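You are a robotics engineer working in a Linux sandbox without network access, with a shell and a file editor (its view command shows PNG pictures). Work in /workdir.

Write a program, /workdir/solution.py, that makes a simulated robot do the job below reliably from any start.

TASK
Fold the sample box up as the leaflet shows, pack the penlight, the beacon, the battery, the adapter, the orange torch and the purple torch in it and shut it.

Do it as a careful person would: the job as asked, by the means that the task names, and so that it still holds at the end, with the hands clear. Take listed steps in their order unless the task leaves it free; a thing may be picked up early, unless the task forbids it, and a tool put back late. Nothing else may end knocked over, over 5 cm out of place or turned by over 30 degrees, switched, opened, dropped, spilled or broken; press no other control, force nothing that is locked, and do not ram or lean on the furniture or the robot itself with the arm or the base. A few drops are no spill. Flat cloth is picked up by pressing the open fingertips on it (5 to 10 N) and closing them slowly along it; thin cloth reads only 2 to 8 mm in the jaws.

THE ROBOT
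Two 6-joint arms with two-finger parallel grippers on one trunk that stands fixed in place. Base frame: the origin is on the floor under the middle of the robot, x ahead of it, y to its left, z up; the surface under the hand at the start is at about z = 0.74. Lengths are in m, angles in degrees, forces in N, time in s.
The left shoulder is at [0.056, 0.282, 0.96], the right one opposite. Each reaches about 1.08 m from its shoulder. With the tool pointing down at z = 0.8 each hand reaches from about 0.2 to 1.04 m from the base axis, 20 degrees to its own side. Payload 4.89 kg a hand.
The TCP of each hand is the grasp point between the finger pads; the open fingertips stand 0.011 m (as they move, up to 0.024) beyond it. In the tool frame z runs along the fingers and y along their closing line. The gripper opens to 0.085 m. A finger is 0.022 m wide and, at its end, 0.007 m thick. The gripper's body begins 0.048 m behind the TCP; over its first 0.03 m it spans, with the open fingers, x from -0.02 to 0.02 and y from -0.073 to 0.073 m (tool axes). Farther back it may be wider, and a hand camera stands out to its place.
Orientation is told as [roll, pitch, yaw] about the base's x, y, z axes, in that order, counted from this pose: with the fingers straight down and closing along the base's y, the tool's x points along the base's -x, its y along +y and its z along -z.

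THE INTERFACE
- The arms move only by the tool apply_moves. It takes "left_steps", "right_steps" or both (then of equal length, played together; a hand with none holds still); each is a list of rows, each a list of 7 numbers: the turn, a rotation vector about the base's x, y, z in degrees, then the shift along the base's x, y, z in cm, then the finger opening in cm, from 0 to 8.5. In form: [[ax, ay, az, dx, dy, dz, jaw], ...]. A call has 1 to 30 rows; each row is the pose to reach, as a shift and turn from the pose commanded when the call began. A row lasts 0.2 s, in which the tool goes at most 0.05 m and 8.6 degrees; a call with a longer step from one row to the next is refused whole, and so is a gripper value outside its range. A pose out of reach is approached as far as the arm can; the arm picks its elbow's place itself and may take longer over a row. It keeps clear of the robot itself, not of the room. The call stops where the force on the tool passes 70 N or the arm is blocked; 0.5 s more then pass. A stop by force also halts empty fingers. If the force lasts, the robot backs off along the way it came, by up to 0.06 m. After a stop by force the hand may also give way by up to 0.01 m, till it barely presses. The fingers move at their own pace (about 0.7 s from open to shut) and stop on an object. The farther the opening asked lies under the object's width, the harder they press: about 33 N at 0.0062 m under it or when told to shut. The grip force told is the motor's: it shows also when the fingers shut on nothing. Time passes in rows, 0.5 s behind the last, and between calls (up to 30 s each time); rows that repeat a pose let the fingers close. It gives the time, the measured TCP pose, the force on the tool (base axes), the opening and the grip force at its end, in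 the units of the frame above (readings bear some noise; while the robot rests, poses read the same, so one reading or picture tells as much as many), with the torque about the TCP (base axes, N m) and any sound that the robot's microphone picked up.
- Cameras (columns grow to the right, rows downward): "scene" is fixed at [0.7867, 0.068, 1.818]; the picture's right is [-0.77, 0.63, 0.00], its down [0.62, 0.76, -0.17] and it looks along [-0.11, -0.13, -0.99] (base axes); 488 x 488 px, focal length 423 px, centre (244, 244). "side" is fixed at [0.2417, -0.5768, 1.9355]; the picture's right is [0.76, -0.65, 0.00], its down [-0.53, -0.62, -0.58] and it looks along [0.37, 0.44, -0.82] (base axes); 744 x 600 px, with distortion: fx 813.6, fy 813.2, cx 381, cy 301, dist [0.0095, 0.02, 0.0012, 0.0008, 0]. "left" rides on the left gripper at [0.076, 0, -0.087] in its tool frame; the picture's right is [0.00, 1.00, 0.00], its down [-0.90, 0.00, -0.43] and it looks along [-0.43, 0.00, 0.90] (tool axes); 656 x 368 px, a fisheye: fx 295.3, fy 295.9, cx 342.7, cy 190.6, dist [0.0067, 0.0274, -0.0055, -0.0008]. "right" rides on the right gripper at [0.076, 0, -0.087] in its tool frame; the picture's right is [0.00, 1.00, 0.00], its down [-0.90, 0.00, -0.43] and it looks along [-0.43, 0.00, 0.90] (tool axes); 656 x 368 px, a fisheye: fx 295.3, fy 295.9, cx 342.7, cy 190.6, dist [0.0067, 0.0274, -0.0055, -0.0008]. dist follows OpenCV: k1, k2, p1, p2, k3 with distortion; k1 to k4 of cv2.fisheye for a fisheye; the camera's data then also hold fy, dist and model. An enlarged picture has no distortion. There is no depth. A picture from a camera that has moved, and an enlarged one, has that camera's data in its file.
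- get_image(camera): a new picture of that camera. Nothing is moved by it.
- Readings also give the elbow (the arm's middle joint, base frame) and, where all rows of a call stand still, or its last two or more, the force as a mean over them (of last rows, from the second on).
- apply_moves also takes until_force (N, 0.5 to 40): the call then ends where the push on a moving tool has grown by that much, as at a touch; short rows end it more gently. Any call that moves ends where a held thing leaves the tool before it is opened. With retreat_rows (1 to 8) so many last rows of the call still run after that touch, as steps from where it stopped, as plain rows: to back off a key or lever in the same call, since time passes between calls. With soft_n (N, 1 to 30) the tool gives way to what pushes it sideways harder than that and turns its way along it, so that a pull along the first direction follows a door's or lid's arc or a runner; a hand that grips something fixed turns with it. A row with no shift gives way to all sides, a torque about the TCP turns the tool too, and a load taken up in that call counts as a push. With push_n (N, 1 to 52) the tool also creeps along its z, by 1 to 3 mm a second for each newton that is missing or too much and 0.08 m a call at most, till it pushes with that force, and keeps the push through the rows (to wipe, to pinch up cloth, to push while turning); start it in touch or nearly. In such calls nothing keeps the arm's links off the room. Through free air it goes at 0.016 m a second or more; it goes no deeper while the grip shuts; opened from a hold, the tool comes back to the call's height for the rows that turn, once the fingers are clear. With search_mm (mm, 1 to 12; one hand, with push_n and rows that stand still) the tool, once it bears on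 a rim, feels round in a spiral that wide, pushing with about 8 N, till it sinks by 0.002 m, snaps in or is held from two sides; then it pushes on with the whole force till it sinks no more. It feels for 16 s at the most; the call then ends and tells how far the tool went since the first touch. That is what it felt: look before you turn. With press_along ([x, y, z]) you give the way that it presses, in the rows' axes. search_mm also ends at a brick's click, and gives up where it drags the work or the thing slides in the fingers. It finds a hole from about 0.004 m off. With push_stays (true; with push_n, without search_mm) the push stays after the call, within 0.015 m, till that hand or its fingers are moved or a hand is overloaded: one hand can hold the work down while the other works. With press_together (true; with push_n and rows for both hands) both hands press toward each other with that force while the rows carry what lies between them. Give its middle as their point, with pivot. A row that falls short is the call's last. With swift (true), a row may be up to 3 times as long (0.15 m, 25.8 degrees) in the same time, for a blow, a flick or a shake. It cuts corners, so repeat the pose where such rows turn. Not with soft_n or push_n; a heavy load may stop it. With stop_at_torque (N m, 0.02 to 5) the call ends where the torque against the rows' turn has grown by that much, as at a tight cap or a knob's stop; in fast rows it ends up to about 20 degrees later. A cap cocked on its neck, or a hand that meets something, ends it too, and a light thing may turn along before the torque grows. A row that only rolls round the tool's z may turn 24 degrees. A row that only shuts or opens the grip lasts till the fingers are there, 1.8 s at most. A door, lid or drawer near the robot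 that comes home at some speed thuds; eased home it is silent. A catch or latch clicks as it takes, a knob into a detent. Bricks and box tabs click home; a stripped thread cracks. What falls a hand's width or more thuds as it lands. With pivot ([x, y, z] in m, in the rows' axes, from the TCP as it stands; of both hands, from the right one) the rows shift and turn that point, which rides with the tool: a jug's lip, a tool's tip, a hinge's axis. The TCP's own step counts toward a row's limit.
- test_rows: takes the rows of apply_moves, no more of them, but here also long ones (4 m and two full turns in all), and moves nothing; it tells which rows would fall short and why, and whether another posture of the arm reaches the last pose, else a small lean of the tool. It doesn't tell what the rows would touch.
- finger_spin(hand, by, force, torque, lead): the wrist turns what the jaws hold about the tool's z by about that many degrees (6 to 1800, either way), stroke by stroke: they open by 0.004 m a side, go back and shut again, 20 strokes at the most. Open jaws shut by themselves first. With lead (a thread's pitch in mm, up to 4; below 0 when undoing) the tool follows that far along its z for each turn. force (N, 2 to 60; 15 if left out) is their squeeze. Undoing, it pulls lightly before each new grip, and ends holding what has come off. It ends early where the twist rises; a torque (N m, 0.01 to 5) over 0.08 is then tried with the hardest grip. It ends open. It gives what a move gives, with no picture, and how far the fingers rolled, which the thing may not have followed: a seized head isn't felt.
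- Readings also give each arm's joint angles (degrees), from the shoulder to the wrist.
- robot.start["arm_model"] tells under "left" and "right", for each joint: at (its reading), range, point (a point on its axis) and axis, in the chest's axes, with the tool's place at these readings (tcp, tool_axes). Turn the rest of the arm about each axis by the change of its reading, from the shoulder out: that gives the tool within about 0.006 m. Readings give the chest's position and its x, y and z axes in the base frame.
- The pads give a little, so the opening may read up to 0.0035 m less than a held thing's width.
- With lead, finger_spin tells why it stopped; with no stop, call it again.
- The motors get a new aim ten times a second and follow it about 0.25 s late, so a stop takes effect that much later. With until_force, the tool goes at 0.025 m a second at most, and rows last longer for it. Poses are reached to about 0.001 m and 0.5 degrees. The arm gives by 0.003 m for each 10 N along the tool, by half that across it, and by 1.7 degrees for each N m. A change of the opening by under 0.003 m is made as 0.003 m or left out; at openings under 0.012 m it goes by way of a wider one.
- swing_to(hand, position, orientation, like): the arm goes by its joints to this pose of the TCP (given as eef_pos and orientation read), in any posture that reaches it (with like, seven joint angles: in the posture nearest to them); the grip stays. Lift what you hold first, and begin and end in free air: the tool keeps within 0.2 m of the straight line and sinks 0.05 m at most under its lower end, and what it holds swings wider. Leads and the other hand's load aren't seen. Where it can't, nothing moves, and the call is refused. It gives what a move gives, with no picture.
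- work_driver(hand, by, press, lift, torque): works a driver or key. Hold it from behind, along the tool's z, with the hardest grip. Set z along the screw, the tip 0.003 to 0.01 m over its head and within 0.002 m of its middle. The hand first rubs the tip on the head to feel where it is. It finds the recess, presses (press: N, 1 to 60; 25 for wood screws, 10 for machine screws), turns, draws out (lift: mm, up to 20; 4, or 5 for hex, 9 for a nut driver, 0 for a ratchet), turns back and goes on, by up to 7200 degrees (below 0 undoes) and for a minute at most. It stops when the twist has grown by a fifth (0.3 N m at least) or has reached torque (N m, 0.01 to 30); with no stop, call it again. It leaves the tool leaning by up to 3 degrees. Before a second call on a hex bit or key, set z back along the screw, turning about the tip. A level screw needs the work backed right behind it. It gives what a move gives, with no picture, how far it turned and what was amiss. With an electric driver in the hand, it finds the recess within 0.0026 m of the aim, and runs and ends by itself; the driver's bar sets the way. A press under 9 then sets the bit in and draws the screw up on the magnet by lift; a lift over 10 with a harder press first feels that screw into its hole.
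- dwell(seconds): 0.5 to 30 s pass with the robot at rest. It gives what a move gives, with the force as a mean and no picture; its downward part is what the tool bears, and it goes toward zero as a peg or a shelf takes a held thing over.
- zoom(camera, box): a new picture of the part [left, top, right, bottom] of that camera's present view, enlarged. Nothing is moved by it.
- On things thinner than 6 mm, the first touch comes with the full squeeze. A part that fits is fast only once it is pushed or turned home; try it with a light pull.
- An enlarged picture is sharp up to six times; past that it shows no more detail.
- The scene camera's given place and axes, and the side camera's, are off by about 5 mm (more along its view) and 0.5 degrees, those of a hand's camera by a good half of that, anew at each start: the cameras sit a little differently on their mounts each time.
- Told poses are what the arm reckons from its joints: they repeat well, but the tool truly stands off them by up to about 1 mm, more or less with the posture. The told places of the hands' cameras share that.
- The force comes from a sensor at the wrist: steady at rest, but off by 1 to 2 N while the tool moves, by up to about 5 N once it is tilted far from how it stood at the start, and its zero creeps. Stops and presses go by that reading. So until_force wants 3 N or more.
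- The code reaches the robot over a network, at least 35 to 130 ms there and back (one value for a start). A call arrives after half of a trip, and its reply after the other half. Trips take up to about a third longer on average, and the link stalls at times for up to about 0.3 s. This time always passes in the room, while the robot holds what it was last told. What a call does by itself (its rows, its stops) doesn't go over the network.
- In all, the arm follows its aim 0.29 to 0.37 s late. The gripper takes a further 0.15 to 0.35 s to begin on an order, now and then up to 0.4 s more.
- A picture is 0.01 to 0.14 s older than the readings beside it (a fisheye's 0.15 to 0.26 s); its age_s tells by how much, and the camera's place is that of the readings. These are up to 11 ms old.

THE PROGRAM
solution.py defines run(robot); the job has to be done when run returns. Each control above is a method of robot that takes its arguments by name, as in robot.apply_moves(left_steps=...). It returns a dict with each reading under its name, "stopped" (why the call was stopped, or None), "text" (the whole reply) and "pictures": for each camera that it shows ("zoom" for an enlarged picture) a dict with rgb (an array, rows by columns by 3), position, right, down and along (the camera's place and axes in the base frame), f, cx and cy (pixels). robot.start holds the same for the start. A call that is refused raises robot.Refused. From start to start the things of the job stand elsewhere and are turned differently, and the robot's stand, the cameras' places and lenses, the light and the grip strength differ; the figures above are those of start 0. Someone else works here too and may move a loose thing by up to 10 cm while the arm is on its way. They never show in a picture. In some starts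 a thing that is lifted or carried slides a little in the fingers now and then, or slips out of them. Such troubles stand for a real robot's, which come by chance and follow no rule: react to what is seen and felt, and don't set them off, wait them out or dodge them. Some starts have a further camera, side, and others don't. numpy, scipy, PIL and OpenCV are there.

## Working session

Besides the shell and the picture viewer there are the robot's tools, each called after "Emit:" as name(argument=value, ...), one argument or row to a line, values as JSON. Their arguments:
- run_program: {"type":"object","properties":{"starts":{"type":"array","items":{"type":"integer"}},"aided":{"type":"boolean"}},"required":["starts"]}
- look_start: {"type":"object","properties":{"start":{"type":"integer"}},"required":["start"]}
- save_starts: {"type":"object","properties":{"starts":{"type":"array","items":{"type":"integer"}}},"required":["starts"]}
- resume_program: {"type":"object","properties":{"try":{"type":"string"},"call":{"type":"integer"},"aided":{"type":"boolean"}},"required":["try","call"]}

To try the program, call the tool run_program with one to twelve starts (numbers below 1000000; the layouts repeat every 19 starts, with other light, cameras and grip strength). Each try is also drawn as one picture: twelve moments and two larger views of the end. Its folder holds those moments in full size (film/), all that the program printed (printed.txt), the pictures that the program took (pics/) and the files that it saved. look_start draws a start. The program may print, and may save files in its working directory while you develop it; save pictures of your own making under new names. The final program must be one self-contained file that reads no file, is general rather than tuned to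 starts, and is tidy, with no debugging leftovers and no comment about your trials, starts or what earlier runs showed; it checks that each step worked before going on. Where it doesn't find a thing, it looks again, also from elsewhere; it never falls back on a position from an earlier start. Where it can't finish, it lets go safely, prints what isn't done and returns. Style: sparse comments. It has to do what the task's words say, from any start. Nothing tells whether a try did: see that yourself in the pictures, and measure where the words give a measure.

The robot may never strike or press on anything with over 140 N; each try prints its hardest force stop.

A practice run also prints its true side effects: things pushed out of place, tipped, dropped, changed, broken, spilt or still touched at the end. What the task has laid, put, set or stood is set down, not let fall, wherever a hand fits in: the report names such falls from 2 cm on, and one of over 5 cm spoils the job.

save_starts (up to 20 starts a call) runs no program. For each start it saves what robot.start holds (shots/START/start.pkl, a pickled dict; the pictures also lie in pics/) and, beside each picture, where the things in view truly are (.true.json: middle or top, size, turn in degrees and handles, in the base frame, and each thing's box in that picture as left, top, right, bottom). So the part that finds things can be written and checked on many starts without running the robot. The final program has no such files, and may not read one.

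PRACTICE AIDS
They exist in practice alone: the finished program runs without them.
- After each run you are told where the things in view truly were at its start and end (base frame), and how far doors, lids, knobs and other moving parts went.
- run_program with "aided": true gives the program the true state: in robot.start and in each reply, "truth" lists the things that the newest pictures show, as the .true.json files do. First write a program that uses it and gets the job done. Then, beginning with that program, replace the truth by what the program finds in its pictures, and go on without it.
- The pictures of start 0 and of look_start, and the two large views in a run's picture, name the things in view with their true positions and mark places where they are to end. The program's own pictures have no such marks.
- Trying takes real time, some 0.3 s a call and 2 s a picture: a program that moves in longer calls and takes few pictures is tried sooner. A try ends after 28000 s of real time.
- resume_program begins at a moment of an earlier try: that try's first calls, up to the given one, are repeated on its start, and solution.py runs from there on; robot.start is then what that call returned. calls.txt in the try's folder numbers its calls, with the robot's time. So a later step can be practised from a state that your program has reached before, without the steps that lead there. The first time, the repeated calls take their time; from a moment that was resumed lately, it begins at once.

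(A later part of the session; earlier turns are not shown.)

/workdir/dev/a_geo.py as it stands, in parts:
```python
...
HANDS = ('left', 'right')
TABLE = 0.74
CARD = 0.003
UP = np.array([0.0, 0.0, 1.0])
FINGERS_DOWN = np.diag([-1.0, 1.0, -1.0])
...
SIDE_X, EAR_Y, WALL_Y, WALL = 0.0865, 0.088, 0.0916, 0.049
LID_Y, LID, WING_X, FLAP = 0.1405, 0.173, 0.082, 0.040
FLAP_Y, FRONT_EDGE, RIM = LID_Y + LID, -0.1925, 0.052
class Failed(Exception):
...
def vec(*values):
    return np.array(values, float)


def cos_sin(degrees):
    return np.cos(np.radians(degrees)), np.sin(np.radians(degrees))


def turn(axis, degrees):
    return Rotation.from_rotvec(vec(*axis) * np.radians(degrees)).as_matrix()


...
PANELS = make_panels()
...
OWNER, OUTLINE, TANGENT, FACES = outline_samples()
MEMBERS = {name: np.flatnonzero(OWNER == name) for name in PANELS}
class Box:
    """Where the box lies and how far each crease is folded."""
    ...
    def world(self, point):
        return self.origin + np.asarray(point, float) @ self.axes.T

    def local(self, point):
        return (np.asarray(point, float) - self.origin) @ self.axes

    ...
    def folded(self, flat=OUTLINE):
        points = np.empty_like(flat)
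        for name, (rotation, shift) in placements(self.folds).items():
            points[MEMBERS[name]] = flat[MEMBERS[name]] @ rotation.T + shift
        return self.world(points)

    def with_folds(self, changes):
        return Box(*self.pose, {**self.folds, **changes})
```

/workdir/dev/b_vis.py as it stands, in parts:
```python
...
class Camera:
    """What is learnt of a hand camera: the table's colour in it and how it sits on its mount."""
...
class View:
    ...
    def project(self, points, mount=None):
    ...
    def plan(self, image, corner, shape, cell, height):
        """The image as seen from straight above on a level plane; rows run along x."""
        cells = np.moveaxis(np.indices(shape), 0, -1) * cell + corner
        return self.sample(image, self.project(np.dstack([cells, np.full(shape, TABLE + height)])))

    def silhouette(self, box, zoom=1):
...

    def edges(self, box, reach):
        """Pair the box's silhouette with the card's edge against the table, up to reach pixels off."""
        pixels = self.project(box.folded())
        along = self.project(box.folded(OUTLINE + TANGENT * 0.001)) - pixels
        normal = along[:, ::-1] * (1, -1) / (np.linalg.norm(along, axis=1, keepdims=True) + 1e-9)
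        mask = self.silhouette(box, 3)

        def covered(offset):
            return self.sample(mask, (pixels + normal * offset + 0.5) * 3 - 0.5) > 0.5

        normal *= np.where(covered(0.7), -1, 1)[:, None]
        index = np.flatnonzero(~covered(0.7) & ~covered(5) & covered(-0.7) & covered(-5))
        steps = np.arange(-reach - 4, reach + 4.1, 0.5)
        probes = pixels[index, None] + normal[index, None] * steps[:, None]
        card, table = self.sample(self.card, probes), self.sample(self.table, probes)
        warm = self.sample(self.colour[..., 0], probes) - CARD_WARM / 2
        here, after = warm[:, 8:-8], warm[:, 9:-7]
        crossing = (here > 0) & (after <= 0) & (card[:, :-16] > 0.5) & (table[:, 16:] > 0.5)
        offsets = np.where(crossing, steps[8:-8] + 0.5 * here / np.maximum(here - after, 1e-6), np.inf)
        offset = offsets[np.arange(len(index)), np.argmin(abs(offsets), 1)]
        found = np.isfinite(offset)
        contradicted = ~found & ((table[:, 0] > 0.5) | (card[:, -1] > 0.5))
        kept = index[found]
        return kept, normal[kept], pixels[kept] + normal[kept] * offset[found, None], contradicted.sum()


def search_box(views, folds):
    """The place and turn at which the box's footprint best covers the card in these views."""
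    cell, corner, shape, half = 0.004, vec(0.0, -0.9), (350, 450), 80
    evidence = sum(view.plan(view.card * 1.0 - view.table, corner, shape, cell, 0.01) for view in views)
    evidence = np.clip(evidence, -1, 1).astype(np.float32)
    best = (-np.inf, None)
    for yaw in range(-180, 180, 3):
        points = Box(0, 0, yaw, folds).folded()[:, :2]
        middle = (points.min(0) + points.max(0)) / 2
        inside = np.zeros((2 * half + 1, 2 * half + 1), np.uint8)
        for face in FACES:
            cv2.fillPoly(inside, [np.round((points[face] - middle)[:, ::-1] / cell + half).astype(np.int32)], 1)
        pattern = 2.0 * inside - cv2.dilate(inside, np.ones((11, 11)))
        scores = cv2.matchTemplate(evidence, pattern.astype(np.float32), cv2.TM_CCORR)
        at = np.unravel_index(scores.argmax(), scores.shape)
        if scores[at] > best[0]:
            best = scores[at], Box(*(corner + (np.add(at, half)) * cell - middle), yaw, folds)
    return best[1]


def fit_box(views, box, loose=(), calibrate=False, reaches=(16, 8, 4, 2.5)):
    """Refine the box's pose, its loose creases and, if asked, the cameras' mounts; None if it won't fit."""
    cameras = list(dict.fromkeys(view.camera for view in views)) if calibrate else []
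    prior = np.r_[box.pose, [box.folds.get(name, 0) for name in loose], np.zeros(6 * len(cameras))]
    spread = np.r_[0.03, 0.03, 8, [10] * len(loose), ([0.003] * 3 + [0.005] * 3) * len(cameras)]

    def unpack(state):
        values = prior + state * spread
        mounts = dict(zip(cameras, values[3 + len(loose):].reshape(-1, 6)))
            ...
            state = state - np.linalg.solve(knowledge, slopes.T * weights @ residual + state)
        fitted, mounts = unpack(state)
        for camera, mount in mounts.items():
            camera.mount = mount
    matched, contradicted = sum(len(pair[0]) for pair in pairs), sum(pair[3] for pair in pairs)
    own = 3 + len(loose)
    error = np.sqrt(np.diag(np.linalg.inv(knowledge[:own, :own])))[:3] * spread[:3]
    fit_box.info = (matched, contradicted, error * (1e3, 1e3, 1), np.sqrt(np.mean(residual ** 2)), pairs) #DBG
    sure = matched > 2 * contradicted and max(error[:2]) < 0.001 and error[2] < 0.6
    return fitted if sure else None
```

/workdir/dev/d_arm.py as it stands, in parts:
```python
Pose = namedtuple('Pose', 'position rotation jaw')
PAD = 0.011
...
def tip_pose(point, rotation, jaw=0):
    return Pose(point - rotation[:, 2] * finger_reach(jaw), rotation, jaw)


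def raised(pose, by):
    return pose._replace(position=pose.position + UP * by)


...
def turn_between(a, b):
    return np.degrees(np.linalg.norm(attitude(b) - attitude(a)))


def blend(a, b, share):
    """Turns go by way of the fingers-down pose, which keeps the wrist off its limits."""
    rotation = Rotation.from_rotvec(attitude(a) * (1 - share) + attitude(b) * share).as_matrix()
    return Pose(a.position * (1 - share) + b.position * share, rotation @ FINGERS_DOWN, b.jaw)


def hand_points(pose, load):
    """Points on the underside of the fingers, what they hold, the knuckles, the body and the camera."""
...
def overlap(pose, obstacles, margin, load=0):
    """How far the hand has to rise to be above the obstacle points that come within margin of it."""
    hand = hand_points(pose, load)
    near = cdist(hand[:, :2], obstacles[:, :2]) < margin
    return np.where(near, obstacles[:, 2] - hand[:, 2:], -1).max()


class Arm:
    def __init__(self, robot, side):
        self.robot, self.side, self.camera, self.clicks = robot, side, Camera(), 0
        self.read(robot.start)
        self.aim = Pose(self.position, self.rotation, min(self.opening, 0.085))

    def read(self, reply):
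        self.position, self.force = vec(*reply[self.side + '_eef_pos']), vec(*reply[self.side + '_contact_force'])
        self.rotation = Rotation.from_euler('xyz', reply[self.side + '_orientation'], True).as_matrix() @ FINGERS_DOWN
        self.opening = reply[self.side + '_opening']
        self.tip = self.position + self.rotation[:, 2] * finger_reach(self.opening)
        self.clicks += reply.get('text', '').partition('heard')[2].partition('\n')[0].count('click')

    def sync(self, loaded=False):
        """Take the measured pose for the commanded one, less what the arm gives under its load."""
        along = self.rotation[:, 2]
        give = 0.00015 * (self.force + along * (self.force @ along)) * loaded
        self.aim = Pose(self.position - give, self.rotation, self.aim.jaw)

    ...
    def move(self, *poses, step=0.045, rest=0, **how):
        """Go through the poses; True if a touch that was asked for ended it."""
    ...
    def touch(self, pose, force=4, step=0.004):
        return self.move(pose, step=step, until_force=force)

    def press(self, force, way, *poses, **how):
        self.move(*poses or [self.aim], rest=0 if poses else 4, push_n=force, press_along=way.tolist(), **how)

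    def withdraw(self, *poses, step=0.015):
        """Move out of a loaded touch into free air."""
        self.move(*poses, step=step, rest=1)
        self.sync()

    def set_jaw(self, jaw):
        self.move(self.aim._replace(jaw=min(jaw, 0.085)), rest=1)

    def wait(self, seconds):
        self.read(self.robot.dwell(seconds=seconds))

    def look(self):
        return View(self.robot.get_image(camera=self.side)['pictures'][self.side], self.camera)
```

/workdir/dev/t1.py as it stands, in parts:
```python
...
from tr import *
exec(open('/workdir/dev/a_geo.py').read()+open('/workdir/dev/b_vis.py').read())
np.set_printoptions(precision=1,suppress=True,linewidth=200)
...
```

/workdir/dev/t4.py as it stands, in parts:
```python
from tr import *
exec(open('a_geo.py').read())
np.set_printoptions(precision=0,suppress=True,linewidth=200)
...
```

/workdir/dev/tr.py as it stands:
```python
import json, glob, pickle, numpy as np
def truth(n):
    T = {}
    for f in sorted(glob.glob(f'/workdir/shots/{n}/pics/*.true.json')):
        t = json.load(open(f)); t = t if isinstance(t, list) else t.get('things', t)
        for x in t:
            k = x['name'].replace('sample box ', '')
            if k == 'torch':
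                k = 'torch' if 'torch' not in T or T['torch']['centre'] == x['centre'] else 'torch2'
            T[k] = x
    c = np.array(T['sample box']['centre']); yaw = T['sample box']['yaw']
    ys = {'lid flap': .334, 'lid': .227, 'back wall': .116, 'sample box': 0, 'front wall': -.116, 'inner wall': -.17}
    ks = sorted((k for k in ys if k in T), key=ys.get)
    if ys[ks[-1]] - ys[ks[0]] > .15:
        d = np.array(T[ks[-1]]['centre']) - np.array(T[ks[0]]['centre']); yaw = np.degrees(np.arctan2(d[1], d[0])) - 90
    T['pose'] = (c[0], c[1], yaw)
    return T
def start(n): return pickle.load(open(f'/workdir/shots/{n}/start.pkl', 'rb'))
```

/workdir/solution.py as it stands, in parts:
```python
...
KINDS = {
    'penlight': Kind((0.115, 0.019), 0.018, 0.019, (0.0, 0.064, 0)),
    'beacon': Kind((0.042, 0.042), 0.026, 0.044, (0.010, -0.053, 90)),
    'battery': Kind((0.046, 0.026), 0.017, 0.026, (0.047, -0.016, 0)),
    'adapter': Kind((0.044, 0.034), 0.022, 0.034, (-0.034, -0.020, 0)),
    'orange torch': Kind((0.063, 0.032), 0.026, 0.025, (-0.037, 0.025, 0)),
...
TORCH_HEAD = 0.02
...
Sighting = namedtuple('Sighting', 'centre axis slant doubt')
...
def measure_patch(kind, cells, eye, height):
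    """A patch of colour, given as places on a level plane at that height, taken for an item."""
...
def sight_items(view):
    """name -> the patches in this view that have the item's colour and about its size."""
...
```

Emit:
run_program(
  starts=[5],
)

```text
start 5: the program ran to its end; ended at 56 s after 42 calls; force stops 0; side effects: none; picture: runs/037_start5/film.png
truly, at the start (base frame, m): sample box middle [0.764, -0.169, 0.741], turned -19.0 degrees; penlight middle [0.729, 0.263, 0.749], turned -85.0 degrees; sample box inside top [0.764, -0.167, 0.743], turned -19.0 degrees; beacon middle [0.647, 0.1, 0.753], turned 21.0 degrees; battery middle [0.959, 0.237, 0.748], turned -12.0 degrees; adapter middle [0.975, -0.218, 0.751], turned 65.0 degrees; torch middle [0.648, -0.426, 0.751], turned -24.0 degrees; torch middle [0.889, -0.458, 0.751], turned 33.0 degrees; sample box inner wall middle [0.707, -0.331, 0.741], turned to 0.0 degrees (shut 90.0, open 0.0); sample box wall top middle [0.716, -0.305, 0.741], turned to -0.0 degrees (shut 90.0, open 0.0); sample box left front ear middle [0.62, -0.243, 0.741], turned to -0.0 degrees (shut 90.0, open 0.0); sample box front wall middle [0.725, -0.279, 0.741], turned to -0.0 degrees (shut 90.0, open 0.0); sample box right front ear middle [0.829, -0.317, 0.741], turned to -0.0 degrees (shut 90.0, open 0.0); sample box left lid wing middle [0.745, 0.082, 0.741], turned to 0.0 degrees (shut 90.0, open 0.0); sample box left side middle [0.659, -0.132, 0.741], turned to 0.0 degrees (shut 90.0, open 0.0); sample box right side middle [0.869, -0.206, 0.741], turned to 0.0 degrees (shut 90.0, open 0.0)
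truly, at the end (base frame, m): sample box middle [0.723, -0.159, 0.741], turned -20.0 degrees; penlight middle [0.729, 0.263, 0.749], turned -85.0 degrees; sample box inside top [0.724, -0.158, 0.743], turned -20.0 degrees; beacon middle [0.647, 0.1, 0.753], turned 21.0 degrees; battery middle [0.959, 0.237, 0.748], turned -12.0 degrees; adapter middle [0.975, -0.218, 0.751], turned 65.0 degrees; torch middle [0.648, -0.426, 0.751], turned -24.0 degrees; torch middle [0.889, -0.458, 0.751], turned 33.0 degrees; sample box right side middle [0.827, -0.198, 0.742], turned to 0.2 degrees (shut 90.0, open 0.0); sample box back wall middle [0.764, -0.05, 0.741], turned to -0.0 degrees (shut 90.0, open 0.0); sample box front wall middle [0.682, -0.268, 0.742], turned to 0.1 degrees (shut 90.0, open 0.0); sample box left side middle [0.619, -0.12, 0.742], turned to 0.2 degrees (shut 90.0, open 0.0); sample box wall top middle [0.673, -0.294, 0.742], turned to 0.0 degrees (shut 90.0, open 0.0); sample box right back ear middle [0.867, -0.09, 0.742], turned to 0.2 degrees (shut 90.0, open 0.0); sample box right front ear middle [0.786, -0.308, 0.742], turned to 0.0 degrees (shut 90.0, open 0.0); sample box left back ear middle [0.659, -0.012, 0.742], turned to 0.4 degrees (shut 90.0, open 0.0)
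truly, parts that move: sample box inner wall turns from 90 (shut) to 0 (open) degrees: 0 at the start, 0 to 0 on the way, 0 at the end; sample box wall top turns from 90 (shut) to 0 (open) degrees: -0 at the start, -0 to -0 on the way, 0 at the end; sample box left front ear turns from 90 (shut) to 0 (open) degrees: -0 at the start, -0 to -0 on the way, 0 at the end; sample box front wall turns from 90 (shut) to 0 (open) degrees: -0 at the start, -0 to 0.3 on the way, 0.1 at the end; sample box right front ear turns from 90 (shut) to 0 (open) degrees: -0 at the start, -0 to -0 on the way, 0 at the end; sample box left lid wing turns from 90 (shut) to 0 (open) degrees: 0 at the start, 0 to 0 on the way, 0 at the end; sample box left side turns from 90 (shut) to 0 (open) degrees: 0 at the start, 0 to 0.2 on the way, 0.2 at the end; sample box right side turns from 90 (shut) to 0 (open) degrees: 0 at the start, 0 to 0.3 on the way, 0.2 at the end
[ 764.3 -169.6  -19.3]
[ 765.7 -169.   -19.2] (1536, np.int64(4), array([0.1, 0.2, 0. ]), np.float64(0.45697796920636524))
[ 766.  -169.2  -19.2] (1905, np.int64(6), array([0.1, 0.1, 0. ]), np.float64(0.4690980531031173))
[ 765.7 -167.6  -19.2] (2194, np.int64(7), array([0.1, 0.1, 0. ]), np.float64(0.48442797923077485))
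[ 764.6 -169.2  -19.3] (2466, np.int64(13), array([0.1, 0.1, 0. ]), np.float64(0.6526359080109541))
[array([-1.3,  0.1,  2.9,  0.2, -0.1,  0.2]), array([ 0.1,  5.9, -0.9,  0.2,  0.1, -0.2])]
touch [ 0.1 30.4  3.2] [0.1 0.5 1.6]
drag [-17.3  23.9   2.9] [ 2.7 -0.9  7.3]
8 0.05 (-0.02, 0) [-12.2   1.3  -0.1]
touch [-0.1 30.3  3.2] [0.5 0.1 1.2]
drag [-14.   25.5   1.4] [ 8.8 -0.3 18.2]
20 0.05 (-0.02, 0) [-15.6   0.2  -0.4]
touch [ 0.1 30.7  3.2] [0.4 0.4 1.9]
drag [-5.2 48.6  3. ] [ 0.6 -3.8  7.7]
8 0.05 (0, 0.02) [-1.3  8.4 -0.1]
touch [ 0.4 30.2  3.8] [-0.2  0.8  1.7]
drag [-16.8  23.7   3.5] [ 3.8 -0.3  7.8]
8 0 (-0.02, 0) [-10.1   0.2  -0.2]
[ 725.4 -159.   -20.1]
```

```bash
cd /workdir/dev
ls ../runs/037_start5/pics | grep png | tr '\n' ' '; cat >> tr.py <<'E'
def pic(f):
    import cv2
    d = json.load(open(f[:-4] + '.json')); d['rgb'] = cv2.imread(f)[..., ::-1].copy(); return d
def pics(run, pat='*'):
    return [(f.split('/')[-1][:-4], pic(f)) for f in sorted(glob.glob(f'/workdir/runs/{run}*/pics/{pat}.png')) if 'left' in f or 'right' in f]
def load(*mods):
    return ''.join(open(f'/workdir/dev/{f}.py').read() for f in mods or ('a_geo', 'b_vis', 'c_items', 'd_arm'))
E
cat > t6.py <<'E'
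from tr import *
exec(load()); np.set_printoptions(precision=1,suppress=True,linewidth=200)
P=pics('037'); print([(n,p.get('age_s')) for n,p in P]); cams={h:Camera() for h in HANDS}
V=[View(p,cams[n.split('_')[1]]) for n,p in P]
b=Box(.764,-.169,-19.3,{}); vs=V[:6]
for k in range(2): b=fit_box(vs,b,calibrate=True); print(b.pose*(1e3,1e3,1),[np.r_[c.mount[:3]*1e3,np.degrees(c.mount[3:])] for c in cams.values()])
ims=[]
for v,(idx,nor,edge,_) in zip(vs,fit_box.info[4]):
    px=v.project(b.folded()[idx]); r=((edge-px)*nor).sum(1); print(len(idx),'%.2f %.2f'%(r.mean(),r.std()),(fit_box([v],b).pose-b.pose)*(1e3,1e3,1))
    im=v.data['rgb'][...,::-1].copy()
    for p,n,rr in zip(px[::3],nor[::3],r[::3]): cv2.line(im,tuple(map(int,p)),tuple(map(int,p+n*rr*15)),(0,0,255))
    ims.append(im)
cv2.imwrite('/workdir/tmp/a.png',np.vstack([np.hstack(ims[i:i+2]) for i in (2,4)]))
for v in V[-2:]: print(fit_box([v],Box(.724,-.159,-20,{})).pose*(1e3,1e3,1))
E
python3 t6.py
```

```text
000_left.png 000_right.png 000_scene.png 000_side.png 002_left.png 004_right.png 007_left.png 009_right.png 019_right.png 020_left.png 030_right.png 031_left.png 040_right.png 041_left.png 050_right.png 051_left.png [('000_left', 0.231), ('000_right', 0.185), ('002_left', 0.217), ('004_right', 0.185), ('007_left', 0.234), ('009_right', 0.21), ('019_right', 0.213), ('020_left', 0.219), ('030_right', 0.188), ('031_left', 0.227), ('040_right', 0.196), ('041_left', 0.235), ('050_right', 0.206), ('051_left', 0.235)]
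[ 764.6 -169.2  -19.3] [array([-1.3,  0.1,  2.9,  0.2, -0.1,  0.2]), array([ 0.1,  5.9, -0.9,  0.2,  0.1, -0.2])]
[ 764.6 -169.2  -19.3] [array([-1.3,  0.1,  2.9,  0.2, -0.1,  0.2]), array([ 0.1,  5.9, -0.9,  0.2,  0.1, -0.2])]
446 -0.01 0.49 [-0.   0.2 -0.1]
531 0.11 0.59 [-0.  -0.9  0.2]
569 0.17 0.67 [ 0.4  1.1 -0.1]
362 0.02 0.49 [-0.  -0.5  0.1]
287 0.07 0.84 [-1.3  0.8 -0.2]
269 0.23 0.81 [-0.9 -0.1  0.1]
[ 726.5 -158.6  -20. ]
[ 722.6 -158.5  -20.5]
```

View /workdir/tmp/a.png

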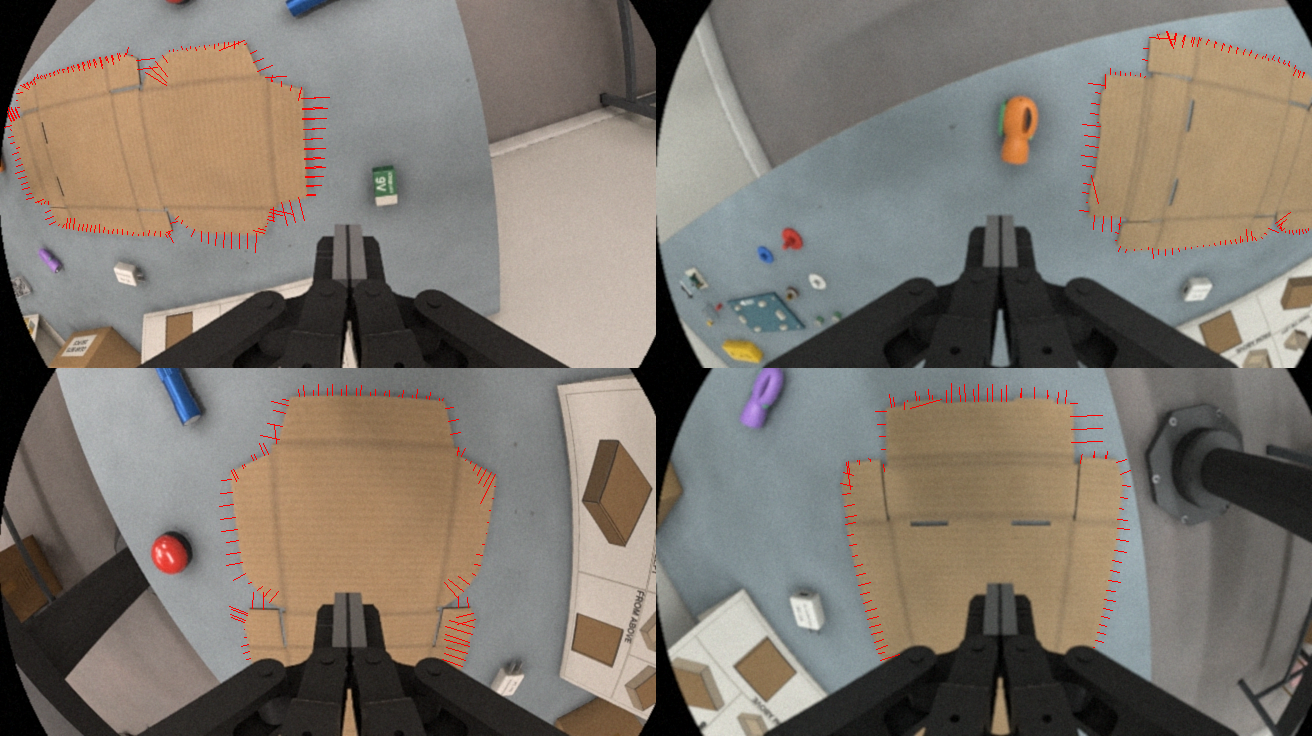

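```bash
cd /workdir/dev; cat > t7.py <<'E'
from tr import *
exec(load())
ims=[]
for n in range(19):
    s=start(n); V=[View(s['pictures'][h],Camera()) for h in HANDS]
    m=np.max([v.plan(v.table,vec(.3,-.8),(225,375),.004,0) for v in V],0)>.5
    im=(m[::-1,::-1]*255).astype(np.uint8); cv2.putText(im,str(n),(5,215),0,.6,128,2); im[:,0]=128; ims.append(im)
ims.append(ims[0]*0)
cv2.imwrite('/workdir/tmp/a.png',np.vstack([np.hstack(ims[i:i+4]) for i in range(0,20,4)]))
E
python3 t7.py
```

```text
(no output)
```

View /workdir/tmp/a.png

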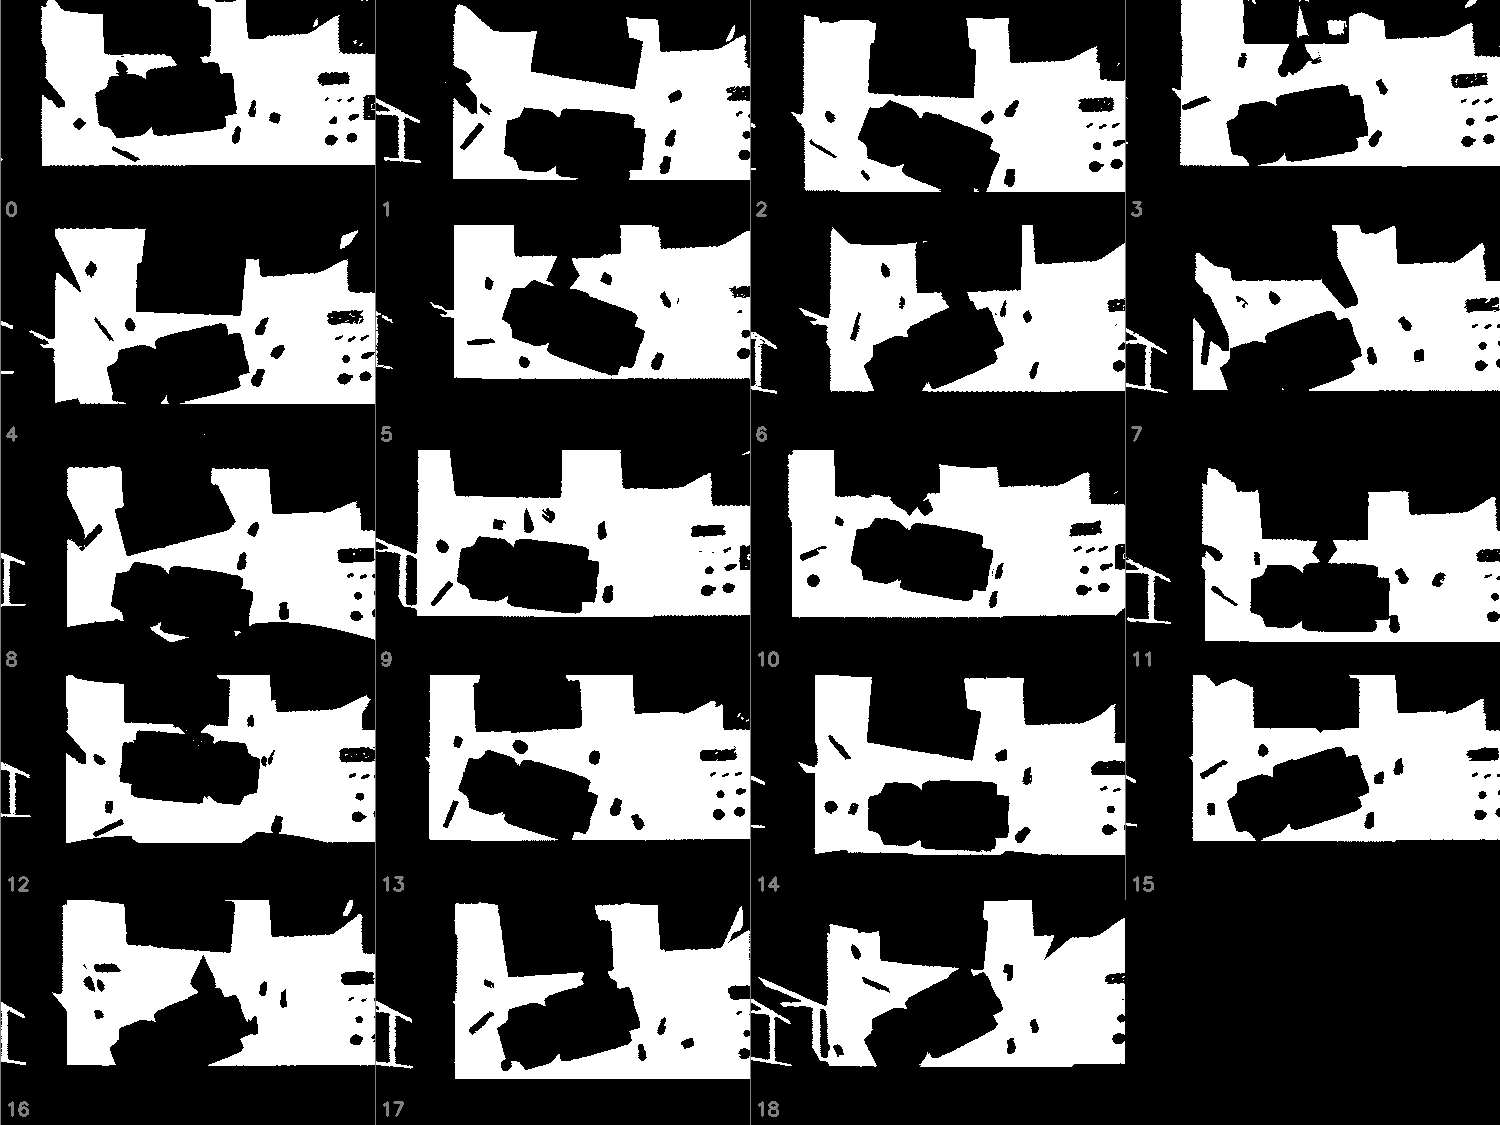

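```bash
cd /workdir/dev; python3 - <<'E'
s=open('d_arm.py').read()
s=s.replace('''        self.read(robot.start)
        self.aim''','''        self.outward = 1 if side == 'left' else -1
        self.shoulder = vec(0.06, 0.42 * self.outward, 0.96)
        self.read(robot.start)
        self.aim''')
s=s.replace('''    def sync(self''','''    def spare_reach(self, pose):
        along = pose.rotation[:, 2]
        wrist = pose.position - 0.242 * along - self.shoulder
        bearing = np.arctan2(wrist[1], wrist[0]) + self.outward * np.arcsin(0.133 / np.hypot(*wrist[:2]))
        ahead = vec(np.cos(bearing), np.sin(bearing), 0)
        link = np.cross(np.cross(ahead, UP), along)
        wrist -= 0.1 * link / np.linalg.norm(link) * np.sign(link @ ahead)
        return 0.817 - np.hypot(wrist @ ahead, wrist[2])

    def reachable(self, pose):
        """The pose, leant towards the shoulder if it is out of reach otherwise."""
        axis = np.cross(pose.position - self.shoulder, UP)
        for degrees in range(0, 31, 2):
            leant = pose._replace(rotation=turn(axis / np.linalg.norm(axis), degrees) @ pose.rotation)
            if self.spare_reach(leant) > 0.005:
                break
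        return leant

    def sync(self''')
s=s.replace('''    def look(self):
''','''    def look(self):
        self.wait(0.5)
''')
open('d_arm.py','w').write(s)
s=open('a_geo.py').read()
s=s.replace('''    def with_folds(self, changes):
        return Box(*self.pose, {**self.folds, **changes})
''','''    def surface(self):
        """Points spread over all panels."""
        points = self.folded()
        rings = [points[index].mean(0) * (1 - scale) + points[index] * scale
                 for index in MEMBERS.values() for scale in (1, 0.6, 0.2)]
        return np.vstack(rings)[::5]

    def with_folds(self, changes):
        return Box(*self.pose, {**self.folds, **changes})

    def shifted(self, by):
        return Box(*(self.pose + (*by, 0)), self.folds)
''')
open('a_geo.py','w').write(s)
s=open('b_vis.py').read()
s=s.replace('''    def edges(self''','''    def mismatch(self, box):
        inside = self.silhouette(box) > 0
        return (inside & self.table).sum() + (~inside & self.card).sum()

    def edges(self''')
s=s.replace("def search_box(views, folds):","def search_box(views, folds, yaws):").replace("for yaw in range(-180, 180, 3):","for yaw in yaws:")
s=s.replace("reaches=(16, 8, 4, 2.5)","reaches=(24, 12, 6, 3)").replace("matched > 2 * contradicted","matched > 5 * contradicted")
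open('b_vis.py','w').write(s)
E
cat > e_bench.py <<'E'


MAP_CORNER, MAP_SHAPE, MAP_CELL = vec(0.3, -0.8), (225, 375), 0.004
SIDES, WINGS = ('near side', 'far side'), ('near wing', 'far wing')


class Bench:
    """The two arms, and what is known of the box, the items and the bare table."""

    def __init__(self, robot):
        self.robot, self.arms = robot, [Arm(robot, side) for side in HANDS]
        self.box, self.items, self.bare = None, {}, np.zeros(MAP_SHAPE, bool)

    @property
    def front(self):
        return self.arms[self.box.handed > 0]

    @property
    def back(self):
        return self.arms[self.box.handed < 0]

    def other(self, arm):
        return self.arms[arm is self.arms[0]]

    def at(self, point, tool, jaw=0):
        return tip_pose(self.box.world(point), tool, jaw)

    def offset(self, pose, by):
        return pose._replace(position=pose.position + self.box.axes @ by)

    def expect(self, folds):
        self.box = self.box.with_folds(folds)

    def travel(self, arm, goal, load=0):
        """Go up, across and down, over the box and on the robot's side of the leaflet."""
        start, obstacles = arm.aim, self.box.surface()
        corners = np.array([start.position, start.position, goal.position, goal.position])[:, :2]
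        if np.linalg.norm(corners[3] - corners[0]) > 0.1:
            corners[1:3, 0] = np.minimum(corners[1:3, 0], self.box.pose[0] + 0.1)
        run = np.r_[0, np.cumsum(np.linalg.norm(np.diff(corners, axis=0), axis=1) + 1e-6)]
        count = int(max(run[-1] / 0.035, turn_between(start, goal) / 8)) + 1
        path = [start] + [blend(start, goal, (k + 1) / count) for k in range(count)]
        for k, pose in enumerate(path[1:], 1):
            pose.position[:2] = [np.interp(run[-1] * k / count, run, corners[:, i]) for i in (0, 1)]
        heights = [max(pose.position[2] + max(overlap(pose, obstacles, 0.025, load) + 0.015, 0), TABLE + 0.075)
                   for pose in path]
        path = [raised(pose, height - pose.position[2]) for pose, height in zip(path, maximum_filter1d(heights, 3))]
        arm.move(*map(arm.reachable, path), goal)

    def hover(self, arm, point, yaw=0):
        self.travel(arm, arm.reachable(self.at(point, self.box.tool(yaw))))

    def park(self, arm):
        point = (-0.02, -0.30, 0.18) if arm is self.front else (-0.02, 0.40, 0.24)
        if np.linalg.norm(self.box.local(arm.tip) - point) > 0.04:
            self.hover(arm, point)

    def note(self, views):
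        """Map the bare table and keep the best sighting of each item in these views."""
        seen = [sight_items(view) for view in views]
        for name in KINDS:
            sightings = [sighting for found in seen for sighting in found[name]]
            if sightings:
                self.items[name] = min(sightings, key=lambda sighting: sighting.doubt + 0.004 * sighting.slant)
        for view in views:
            self.bare |= view.plan(view.table, MAP_CORNER, MAP_SHAPE, MAP_CELL, 0) > 0.5

    def locate(self, *arms, unknown=()):
        """Fit the box to new views; the unknown creases may be at any angle. Gives the views."""
        for _ in range(3):
            views, box = [arm.look() for arm in arms], self.box
            for name in unknown:
                box = min((box.with_folds({name: angle}) for angle in (box.folds[name], *range(0, 101, 10))),
                          key=lambda guess: sum(view.mismatch(guess) for view in views))
            loose = [name for name, angle in box.folds.items() if angle not in (0, 90) or name in unknown]
            box = (fit_box(views, box, loose)
                   or fit_box(views, search_box(views, box.folds, box.pose[2] + np.arange(-45, 46, 3)), loose))
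            if box:
                self.box = box
                return views
            for arm in arms:
                arm.move(arm.reachable(raised(arm.aim, 0.05)))
        raise Failed('the box is not to be seen')

    def hold(self, arm, y, force):
        """Pin the box to the table at y, leaning away from the other hand, which checks the place."""
        way, helper = (-1 if arm is self.front else 1), self.other(arm)
        for _ in range(3):
            tool = self.box.tool(-90 * way, lean_y=26 * way)
            self.travel(arm, self.at((0, y, 0.018), tool, 0.03))
            touched = arm.touch(self.at((0, y, -0.004), tool, 0.03))
            arm.press(force if touched else 2, -UP, push_stays=True)
            self.hover(helper, (0.02, y - 0.13 * way, 0.14))
            self.locate(helper)
            if np.linalg.norm(self.box.local(arm.tip) - (0, y, 0.005)) < 0.009:
                return
            self.let_go(arm)
        raise Failed('the box could not be held down')

    def let_go(self, arm):
        arm.withdraw(raised(arm.aim, 0.07), step=0.02)


def find_blank(bench):
    """Find the blank, then view it from several sides to learn how the cameras sit."""
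    views = [View(bench.robot.start['pictures'][arm.side], arm.camera) for arm in bench.arms]
    for x, y in ((0.6, 0.3), (0.72, 0.2), (0.5, 0.2), (0.6, 0.4)):
        bench.box = fit_box(views, search_box(views, {}, range(-180, 180, 3)), calibrate=True)
        if bench.box:
            for arm in bench.arms:
                bench.park(arm)
                views.append(arm.look())
            for arm, point, yaw in ((bench.front, (0.02, -0.02, 0.14), 0), (bench.front, (0, -0.12, 0.15), 90),
                                    (bench.back, (0, 0.27, 0.15), -90), (bench.back, (0.02, 0.18, 0.14), 0)):
                bench.hover(arm, point, yaw)
                views.append(arm.look())
            bench.box = fit_box(views, bench.box, calibrate=True)
        if bench.box:
            return bench.note(views)
        for arm in bench.arms:
            arm.move(Pose(vec(x, y * arm.outward, TABLE + 0.3), FINGERS_DOWN, 0))
        views = [arm.look() for arm in bench.arms]
    raise Failed('the blank is not to be seen')
E
cat > f_carry.py <<'E'


def grasp_pose(bench, name, sighting):
    """The arm that takes an item, and its open hand round it with the camera turned outwards."""
    kind, centre, axis = KINDS[name], sighting.centre, sighting.axis
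    point = vec(*centre + axis * TORCH_HEAD * ('torch' in name), TABLE + 0.025)
    arm = max(bench.arms, key=lambda arm: arm.spare_reach(Pose(point, FINGERS_DOWN, 0)))
    own = np.degrees(np.arctan2(axis[1], axis[0]))
    yaws = np.arange(-90, 91, 15) if name == 'beacon' else [(own + 90 + 25 * arm.outward) % 180 - 90 - 25 * arm.outward]
    obstacles, poses = bench.box.with_folds(LID_UP).surface(), []
    for yaw in sorted(yaws, key=abs):
        pose = arm.reachable(Pose(point, turn(UP, yaw) @ FINGERS_DOWN, kind.width + 0.024))
        lowest = min(hand_points(pose._replace(jaw=jaw), 0)[:, 2].min() for jaw in (pose.jaw, kind.width))
        poses.append(raised(pose, TABLE + 0.0035 - lowest))
    return arm, next((pose for pose in poses if overlap(pose, obstacles, 0.02) < 0), poses[0])


def find_item(bench, name):
    """Look until the item has been seen well from close above."""
    lookouts = [(arm, x, y * arm.outward) for x in (0.56, 0.74) for y in (0.4, 0.1) for arm in bench.arms]
    decoys = []
    for _ in range(16):
        known = bench.items.pop(name, None)
        if known:
            arm, pose = grasp_pose(bench, name, known)
            pose = Pose(vec(*known.centre, TABLE + 0.15), pose.rotation, pose.jaw)
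            pose = raised(pose, max(overlap(pose, bench.box.surface(), 0.025) + 0.015, 0))
        elif lookouts:
            arm, x, y = lookouts.pop(0)
            pose = Pose(vec(x, y, TABLE + 0.3), FINGERS_DOWN, 0.085)
        else:
            break
        bench.park(bench.other(arm))
        bench.travel(arm, arm.reachable(pose))
        sightings = [sighting for sighting in sight_items(arm.look())[name]
                     if all(np.linalg.norm(sighting.centre - decoy) > 0.02 for decoy in decoys)]
        if not sightings:
            continue
        best = min(sightings, key=lambda sighting: sighting.doubt)
        close = known and np.linalg.norm(best.centre - known.centre) < 0.025
        if close and best.doubt > 0.005:
            decoys.append(best.centre)
            continue
        bench.items[name] = best
        if close:
            return best
    raise Failed(f'the {name} is not to be seen')


def holds(arm, name):
    return abs(arm.opening - KINDS[name].width) < 0.007


def pick_up(bench, name):
    """Gives the arm that holds the item and its pose at the grasp."""
    for _ in range(4):
        arm, pose = grasp_pose(bench, name, find_item(bench, name))
        bench.park(bench.other(arm))
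        bench.travel(arm, arm.reachable(raised(pose, 0.03)))
        if not arm.touch(pose, 6):
            arm.set_jaw(0)
            if holds(arm, name):
                return arm, pose._replace(jaw=0)
            arm.set_jaw(pose.jaw)
        arm.withdraw(arm.reachable(raised(arm.aim, 0.05)))
    raise Failed(f'the {name} could not be picked up')


def set_down(arm, name, pose):
    """Lower the held item till it bears and let it go; False if it was lost on the way."""
    if not holds(arm, name):
        return False
    arm.touch(raised(pose, -0.001), 4)
    arm.set_jaw(arm.opening + 0.009)
    arm.withdraw(arm.reachable(raised(arm.aim, 0.06)), step=0.025)
    return True


def relocate(bench, name, spot):
    arm, grasp = pick_up(bench, name)
    shift = spot - bench.items[name].centre
    goal = grasp._replace(position=grasp.position + (*shift, 0))
    bench.travel(arm, raised(goal, 0.02), KINDS[name].patch[0] / 2)
    if set_down(arm, name, goal):
        bench.items[name] = bench.items[name]._replace(centre=spot)


def put_in_box(bench, name):
    kind = KINDS[name]
    arm, grasp = pick_up(bench, name)
    ahead = (vec(*bench.items[name].centre, 0) - grasp.position) @ grasp.rotation[:, 0]

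    def slot():
        x, y, yaw = kind.slot
        tool = bench.box.tool(yaw if arm is bench.front else -yaw)
        return Pose(bench.box.world((x, y, grasp.position[2] - TABLE + CARD)) - tool[:, 0] * ahead, tool, 0)

    bench.travel(arm, arm.reachable(raised(slot(), 0.08)), kind.patch[0] / 2)
    bench.locate(arm)
    bench.travel(arm, raised(slot(), 0.03), kind.patch[0] / 2)
    set_down(arm, name, slot())


def unpacked(bench):
    """The items that aren't seen lying in the box."""
    missing = list(KINDS)
    bench.park(bench.back)
    for x, y in ((0.03, 0), (0.05, -0.04), (0, 0.02)):
        bench.hover(bench.front, (x, y, 0.16))
        seen = sight_items(bench.locate(bench.front)[0])
        missing = [name for name in missing if not any(
            max(abs(bench.box.local((*sighting.centre, TABLE)))) < 0.08 for sighting in seen[name])]
        if not missing:
            break
    return missing


def pack(bench):
    missing = list(KINDS)
    for _ in range(4):
        for name in missing:
            put_in_box(bench, name)
        missing = unpacked(bench)
        if not missing:
            return
    raise Failed('not in the box: ' + ', '.join(missing))


def in_reach(bench, box, margin):
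    spots = ((bench.front, 0.152, -0.005, 0.06), (bench.front, 0.135, -0.12, 0.07), (bench.back, 0.135, 0.11, 0.07),
             (bench.back, 0.138, 0.215, 0.06), (bench.back, 0.01, -0.053, 0.09), (bench.back, 0.047, -0.016, 0.09))
    return all(arm.spare_reach(tip_pose(box.world(spot), box.tool())) > margin for arm, *spot in spots)


def plan_slide(bench):
    """The least shift that brings all work on the blank into reach and keeps its base on the table."""
    if in_reach(bench, bench.box, 0.006):
        return np.zeros(2)
    edge = MAP_CORNER[0] + MAP_CELL * np.argmax(bench.bare.sum(1) > 50)
    footing = [(-SIDE_X, -WALL_Y, 0), (-SIDE_X, WALL_Y, 0), (-0.03, 0.25, 0)]
    for shift in sorted(np.mgrid[-0.2:0.001:0.01, -0.2:0.201:0.01].reshape(2, -1).T, key=np.linalg.norm):
        box = bench.box.shifted(shift)
        if box.world(footing)[:, 0].min() > edge + 0.005 and in_reach(bench, box, 0.016):
            return shift
    raise Failed('the blank lies out of reach')


def to_cells(points):
    return np.round((np.asarray(points)[..., :2] - MAP_CORNER) / MAP_CELL).astype(np.int32)


def room_map(free):
    return cv2.distanceTransform(free.astype(np.uint8), cv2.DIST_L2, 5) * MAP_CELL


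def room_to_work(box, shift):
    """A map of the distance from where the blank will slide and where fingers will stand beside it."""
    spots = [(-0.008, 0.008, -0.225, -0.19), (-0.008, 0.008, 0.35, 0.385)]
    spots += [(s * a, s * b, c, d) for s in (-1, 1) for a, b, c, d in ((0.13, 0.165, -0.07, 0.003),
                                                                       (0.12, 0.152, 0.207, 0.283))]
    shapes = [box.shifted(shift).world([(a, c, 0), (b, c, 0), (b, d, 0), (a, d, 0)]) for a, b, c, d in spots]
    for share in np.linspace(0, 1, 8) if shift.any() else ():
        shapes += [box.shifted(shift * share).folded()[face] for face in FACES[::2]]
    free = np.ones(MAP_SHAPE, np.uint8)
    for shape in shapes:
        cv2.fillPoly(free, [to_cells(shape)[:, ::-1].copy()], 0)
    return room_map(free)


def spine(name, sighting):
    """Map cells along the item's length, as an index."""
    length = KINDS[name].patch[0] + 0.03 * (name == 'adapter') - KINDS[name].patch[1]
    cells = to_cells(sighting.centre + np.linspace(-0.5, 0.5, 9)[:, None] * length * sighting.axis)
    return tuple(np.clip(cells, 0, np.subtract(MAP_SHAPE, 1)).T)


def well_placed(bench, name, sighting, shift, room, margin):
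    """Out of the way of the folding, and to be picked up with an upright hand once the lid is up."""
    _, pose = grasp_pose(bench, name, sighting)
    return (room[spine(name, sighting)].min() > KINDS[name].patch[1] / 2 + margin and pose.rotation[2, 2] < -0.999
            and overlap(pose, bench.box.shifted(shift).with_folds(LID_UP).surface(), margin + 0.01) < 0)


def free_spot(bench, name, shift, room):
    bare, sighting = bench.bare.copy(), bench.items[name]
    for other in bench.items.keys() - {name}:
        bare[spine(other, bench.items[other])] = False
    space = room_map(bare)
    spots = np.argwhere(space[::3, ::3] > 0.05) * 3 * MAP_CELL + MAP_CORNER
    for spot in sorted(spots, key=lambda spot: np.linalg.norm(spot - sighting.centre)):
        moved = sighting._replace(centre=spot)
        if (space[spine(name, moved)].min() > 0.05 and well_placed(bench, name, moved, shift, room, 0.025)
                and grasp_pose(bench, name, moved)[0] is grasp_pose(bench, name, sighting)[0]):
            return spot
    raise Failed(f'there is no room for the {name}')


def slide_blank(bench, shift):
    arm, tool = bench.front, bench.box.tool()
    bench.park(bench.back)
    bench.travel(arm, arm.reachable(bench.at((0, 0.05, 0.018), tool, 0.05)))
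    arm.touch(raised(arm.aim, -0.022))
    arm.press(20, -UP)
    goal = arm.aim._replace(position=arm.aim.position + (*shift * 1.1, 0))
    arm.press(20, -UP, goal, step=0.006)
    bench.let_go(arm)
    bench.box = bench.box.shifted(shift)


def make_room(bench):
    """Slide the blank into reach, and move the items that would be in the way or out of reach."""
    for _ in range(12):
        shift = plan_slide(bench)
        room = room_to_work(bench.box, shift)
        awkward = [name for name, sighting in bench.items.items()
                   if not well_placed(bench, name, sighting, shift, room, 0.008)]
        if awkward:
            relocate(bench, awkward[0], free_spot(bench, awkward[0], shift, room))
        elif shift.any():
            slide_blank(bench, shift)
        else:
            return
        for arm in bench.arms:
            bench.park(arm)
        bench.note(bench.locate(*bench.arms))
    raise Failed('there is no room to fold the blank')
E
cat > g_fold.py <<'E'


def ray(out, degrees):
    c, s = cos_sin(degrees)
    return vec(*out, 0) * c + UP * s


class Edge:
    """A flat panel's free edge, worked on with the side of the shut fingertips."""

    def __init__(self, bench, arm, name, length, yaw=0):
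        _, crease, self.out, _ = PANELS[name]
        self.bench, self.arm, self.length = bench, arm, length
        self.crease, self.tool = vec(*crease, CARD / 2), bench.box.tool(yaw)

    def at(self, out, up, y=0):
        """The fingers' inner corner this far out from the crease and above it."""
        return self.bench.at(self.crease + vec(*self.out, 0) * (out + PAD) + (0, y, up), self.tool)

    def polar(self):
        spoke = self.bench.box.local(self.arm.tip) - self.crease
        out = spoke[:2] @ self.out - PAD
        return np.hypot(out, spoke[2]), np.degrees(np.arctan2(spoke[2], out))

    def peel(self, y, force):
        """Press the edge towards its crease, so that friction lifts it; gives where the edge was felt."""
        arm, axes = self.arm, self.bench.box.axes
        for gap in (0.004, 0.008):
            self.bench.travel(arm, self.at(self.length + gap, 0.008, y))
            if not arm.touch(self.at(self.length + gap, -0.005, y), 3, step=0.002):
                arm.move(self.at(self.length + gap, -0.001, y))
            if arm.tip[2] < TABLE + 0.002:
                break
        arm.press(force, axes @ -ray(self.out, 0))
        felt, angle = radius, _ = self.polar()
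        for goal in (14, 33, 50):
            turns = np.linspace(angle, goal, int(np.radians(abs(goal - angle)) * radius / 0.004) + 2)[1:]
            arc = [self.bench.offset(arm.aim, (ray(self.out, a) - ray(self.out, angle)) * radius) for a in turns]
            arm.press(force, axes @ -ray(self.out, (angle + goal) / 2), *arc)
            radius, angle = self.polar()
            if radius < 0.8 * self.length:
                break
        return felt

    def against(self, angle, y):
        """The fingers against the panel's outer face when it stands at this angle."""
        c, s = cos_sin(angle)
        if angle <= 90:
            return self.at(self.length * c + CARD / 2 * s, min(0.68 * self.length, self.length * s - 0.012), y)
        up = min(0.68 * self.length, 0.8 * self.length * s - CARD / 2 * c)
        return self.at((up + CARD / 2 * c) * c / s + CARD / 2 * s, up, y)

    def fold(self, peel_y, push_y, top, seconds, flat):
        """Lift the panel if it lies flat, then push it over to top; it springs back about half way."""
        arm, outside = self.arm, self.length + 0.007
        if flat:
            self.peel(peel_y, 21)
            arm.withdraw(self.at(outside + 0.002, 0.7 * self.length, peel_y), self.at(outside, 0.012, push_y),
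                         self.at(outside - 0.002, 0.004, push_y), step=0.012)
        else:
            self.bench.travel(arm, self.at(outside, 0.004, push_y))
        arm.move(*(self.against(angle, push_y) for angle in (*range(28, top, 9), top)), step=0.008, rest=1)
        if seconds:
            arm.wait(seconds)
        clear = self.at(self.length * cos_sin(0.45 * top)[0], 0.68 * self.length, push_y)
        arm.move(*(self.against(angle, push_y) for angle in range(top - 10, 90, -15)), clear, step=0.012)
        arm.withdraw(raised(clear, 0.04), step=0.03)


def fold_panels(bench, arm, plans, lookout):
    """Fold each panel till it is seen to rest at its least angle or more."""
    due = list(plans)
    for attempt in range(4):
        for name in due:
            length, yaw, peel_y, push_y, top, seconds, least = plans[name]
            flat = bench.box.folds.get(name, 0) < 15
            Edge(bench, arm, name, length, yaw).fold(peel_y, push_y, top + 3 * attempt * (not flat), seconds, flat)
            bench.expect({name: least + 6})
            if name in SIDES:
                bench.expect({name.replace('side', ear): -25 for ear in ('front ear', 'back ear')})
        bench.hover(arm, *lookout)
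        bench.locate(arm, unknown=due)
        due = [name for name in due if bench.box.folds[name] < plans[name][-1]]
        if not due:
            return
    raise Failed(' and '.join(due) + ' would not stay folded')


def fold_sides(bench):
    bench.hold(bench.back, 0.008, 50)
    plans = {name: (WALL, 0, -0.005, -0.062, 158, 10, 81) for name in SIDES}
    fold_panels(bench, bench.front, plans, ((0, -0.1, 0.13), 90))


def fold_ear(bench, arm, name, top, seconds):
    side, crease, out, _ = PANELS[name]
    across, tool = PANELS[side][2], bench.box.tool()
    upright, inward = ray(across, bench.box.folds[side]), ray(across, bench.box.folds[side] + 90)
    hinge = vec(SIDE_X * across[0], crease[1], CARD / 2) + upright * 0.02

    def against(angle, gap=0):
        c, s = cos_sin(angle)
        normal = (vec(*out, 0) * s - inward * c) * (1, 1, 0)
        normal /= np.linalg.norm(normal)
        standoff = CARD / 2 + gap + abs(normal) @ (PAD, 0.008, 0)
        return bench.at(hinge + (vec(*out, 0) * c + inward * s) * 0.038 + normal * standoff, tool)

    first = min(bench.box.folds[name], 0.5 * top)
    bench.travel(arm, against(first, 0.014))
    arm.move(*map(against, np.linspace(first, top, 14)), step=0.012, rest=1)
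    arm.wait(seconds)
    arm.move(*map(against, np.linspace(top, 70, 6)), step=0.015)
    arm.move(raised(arm.aim, 0.05))
    bench.expect({name: 0.59 * top})


def fold_ears(bench):
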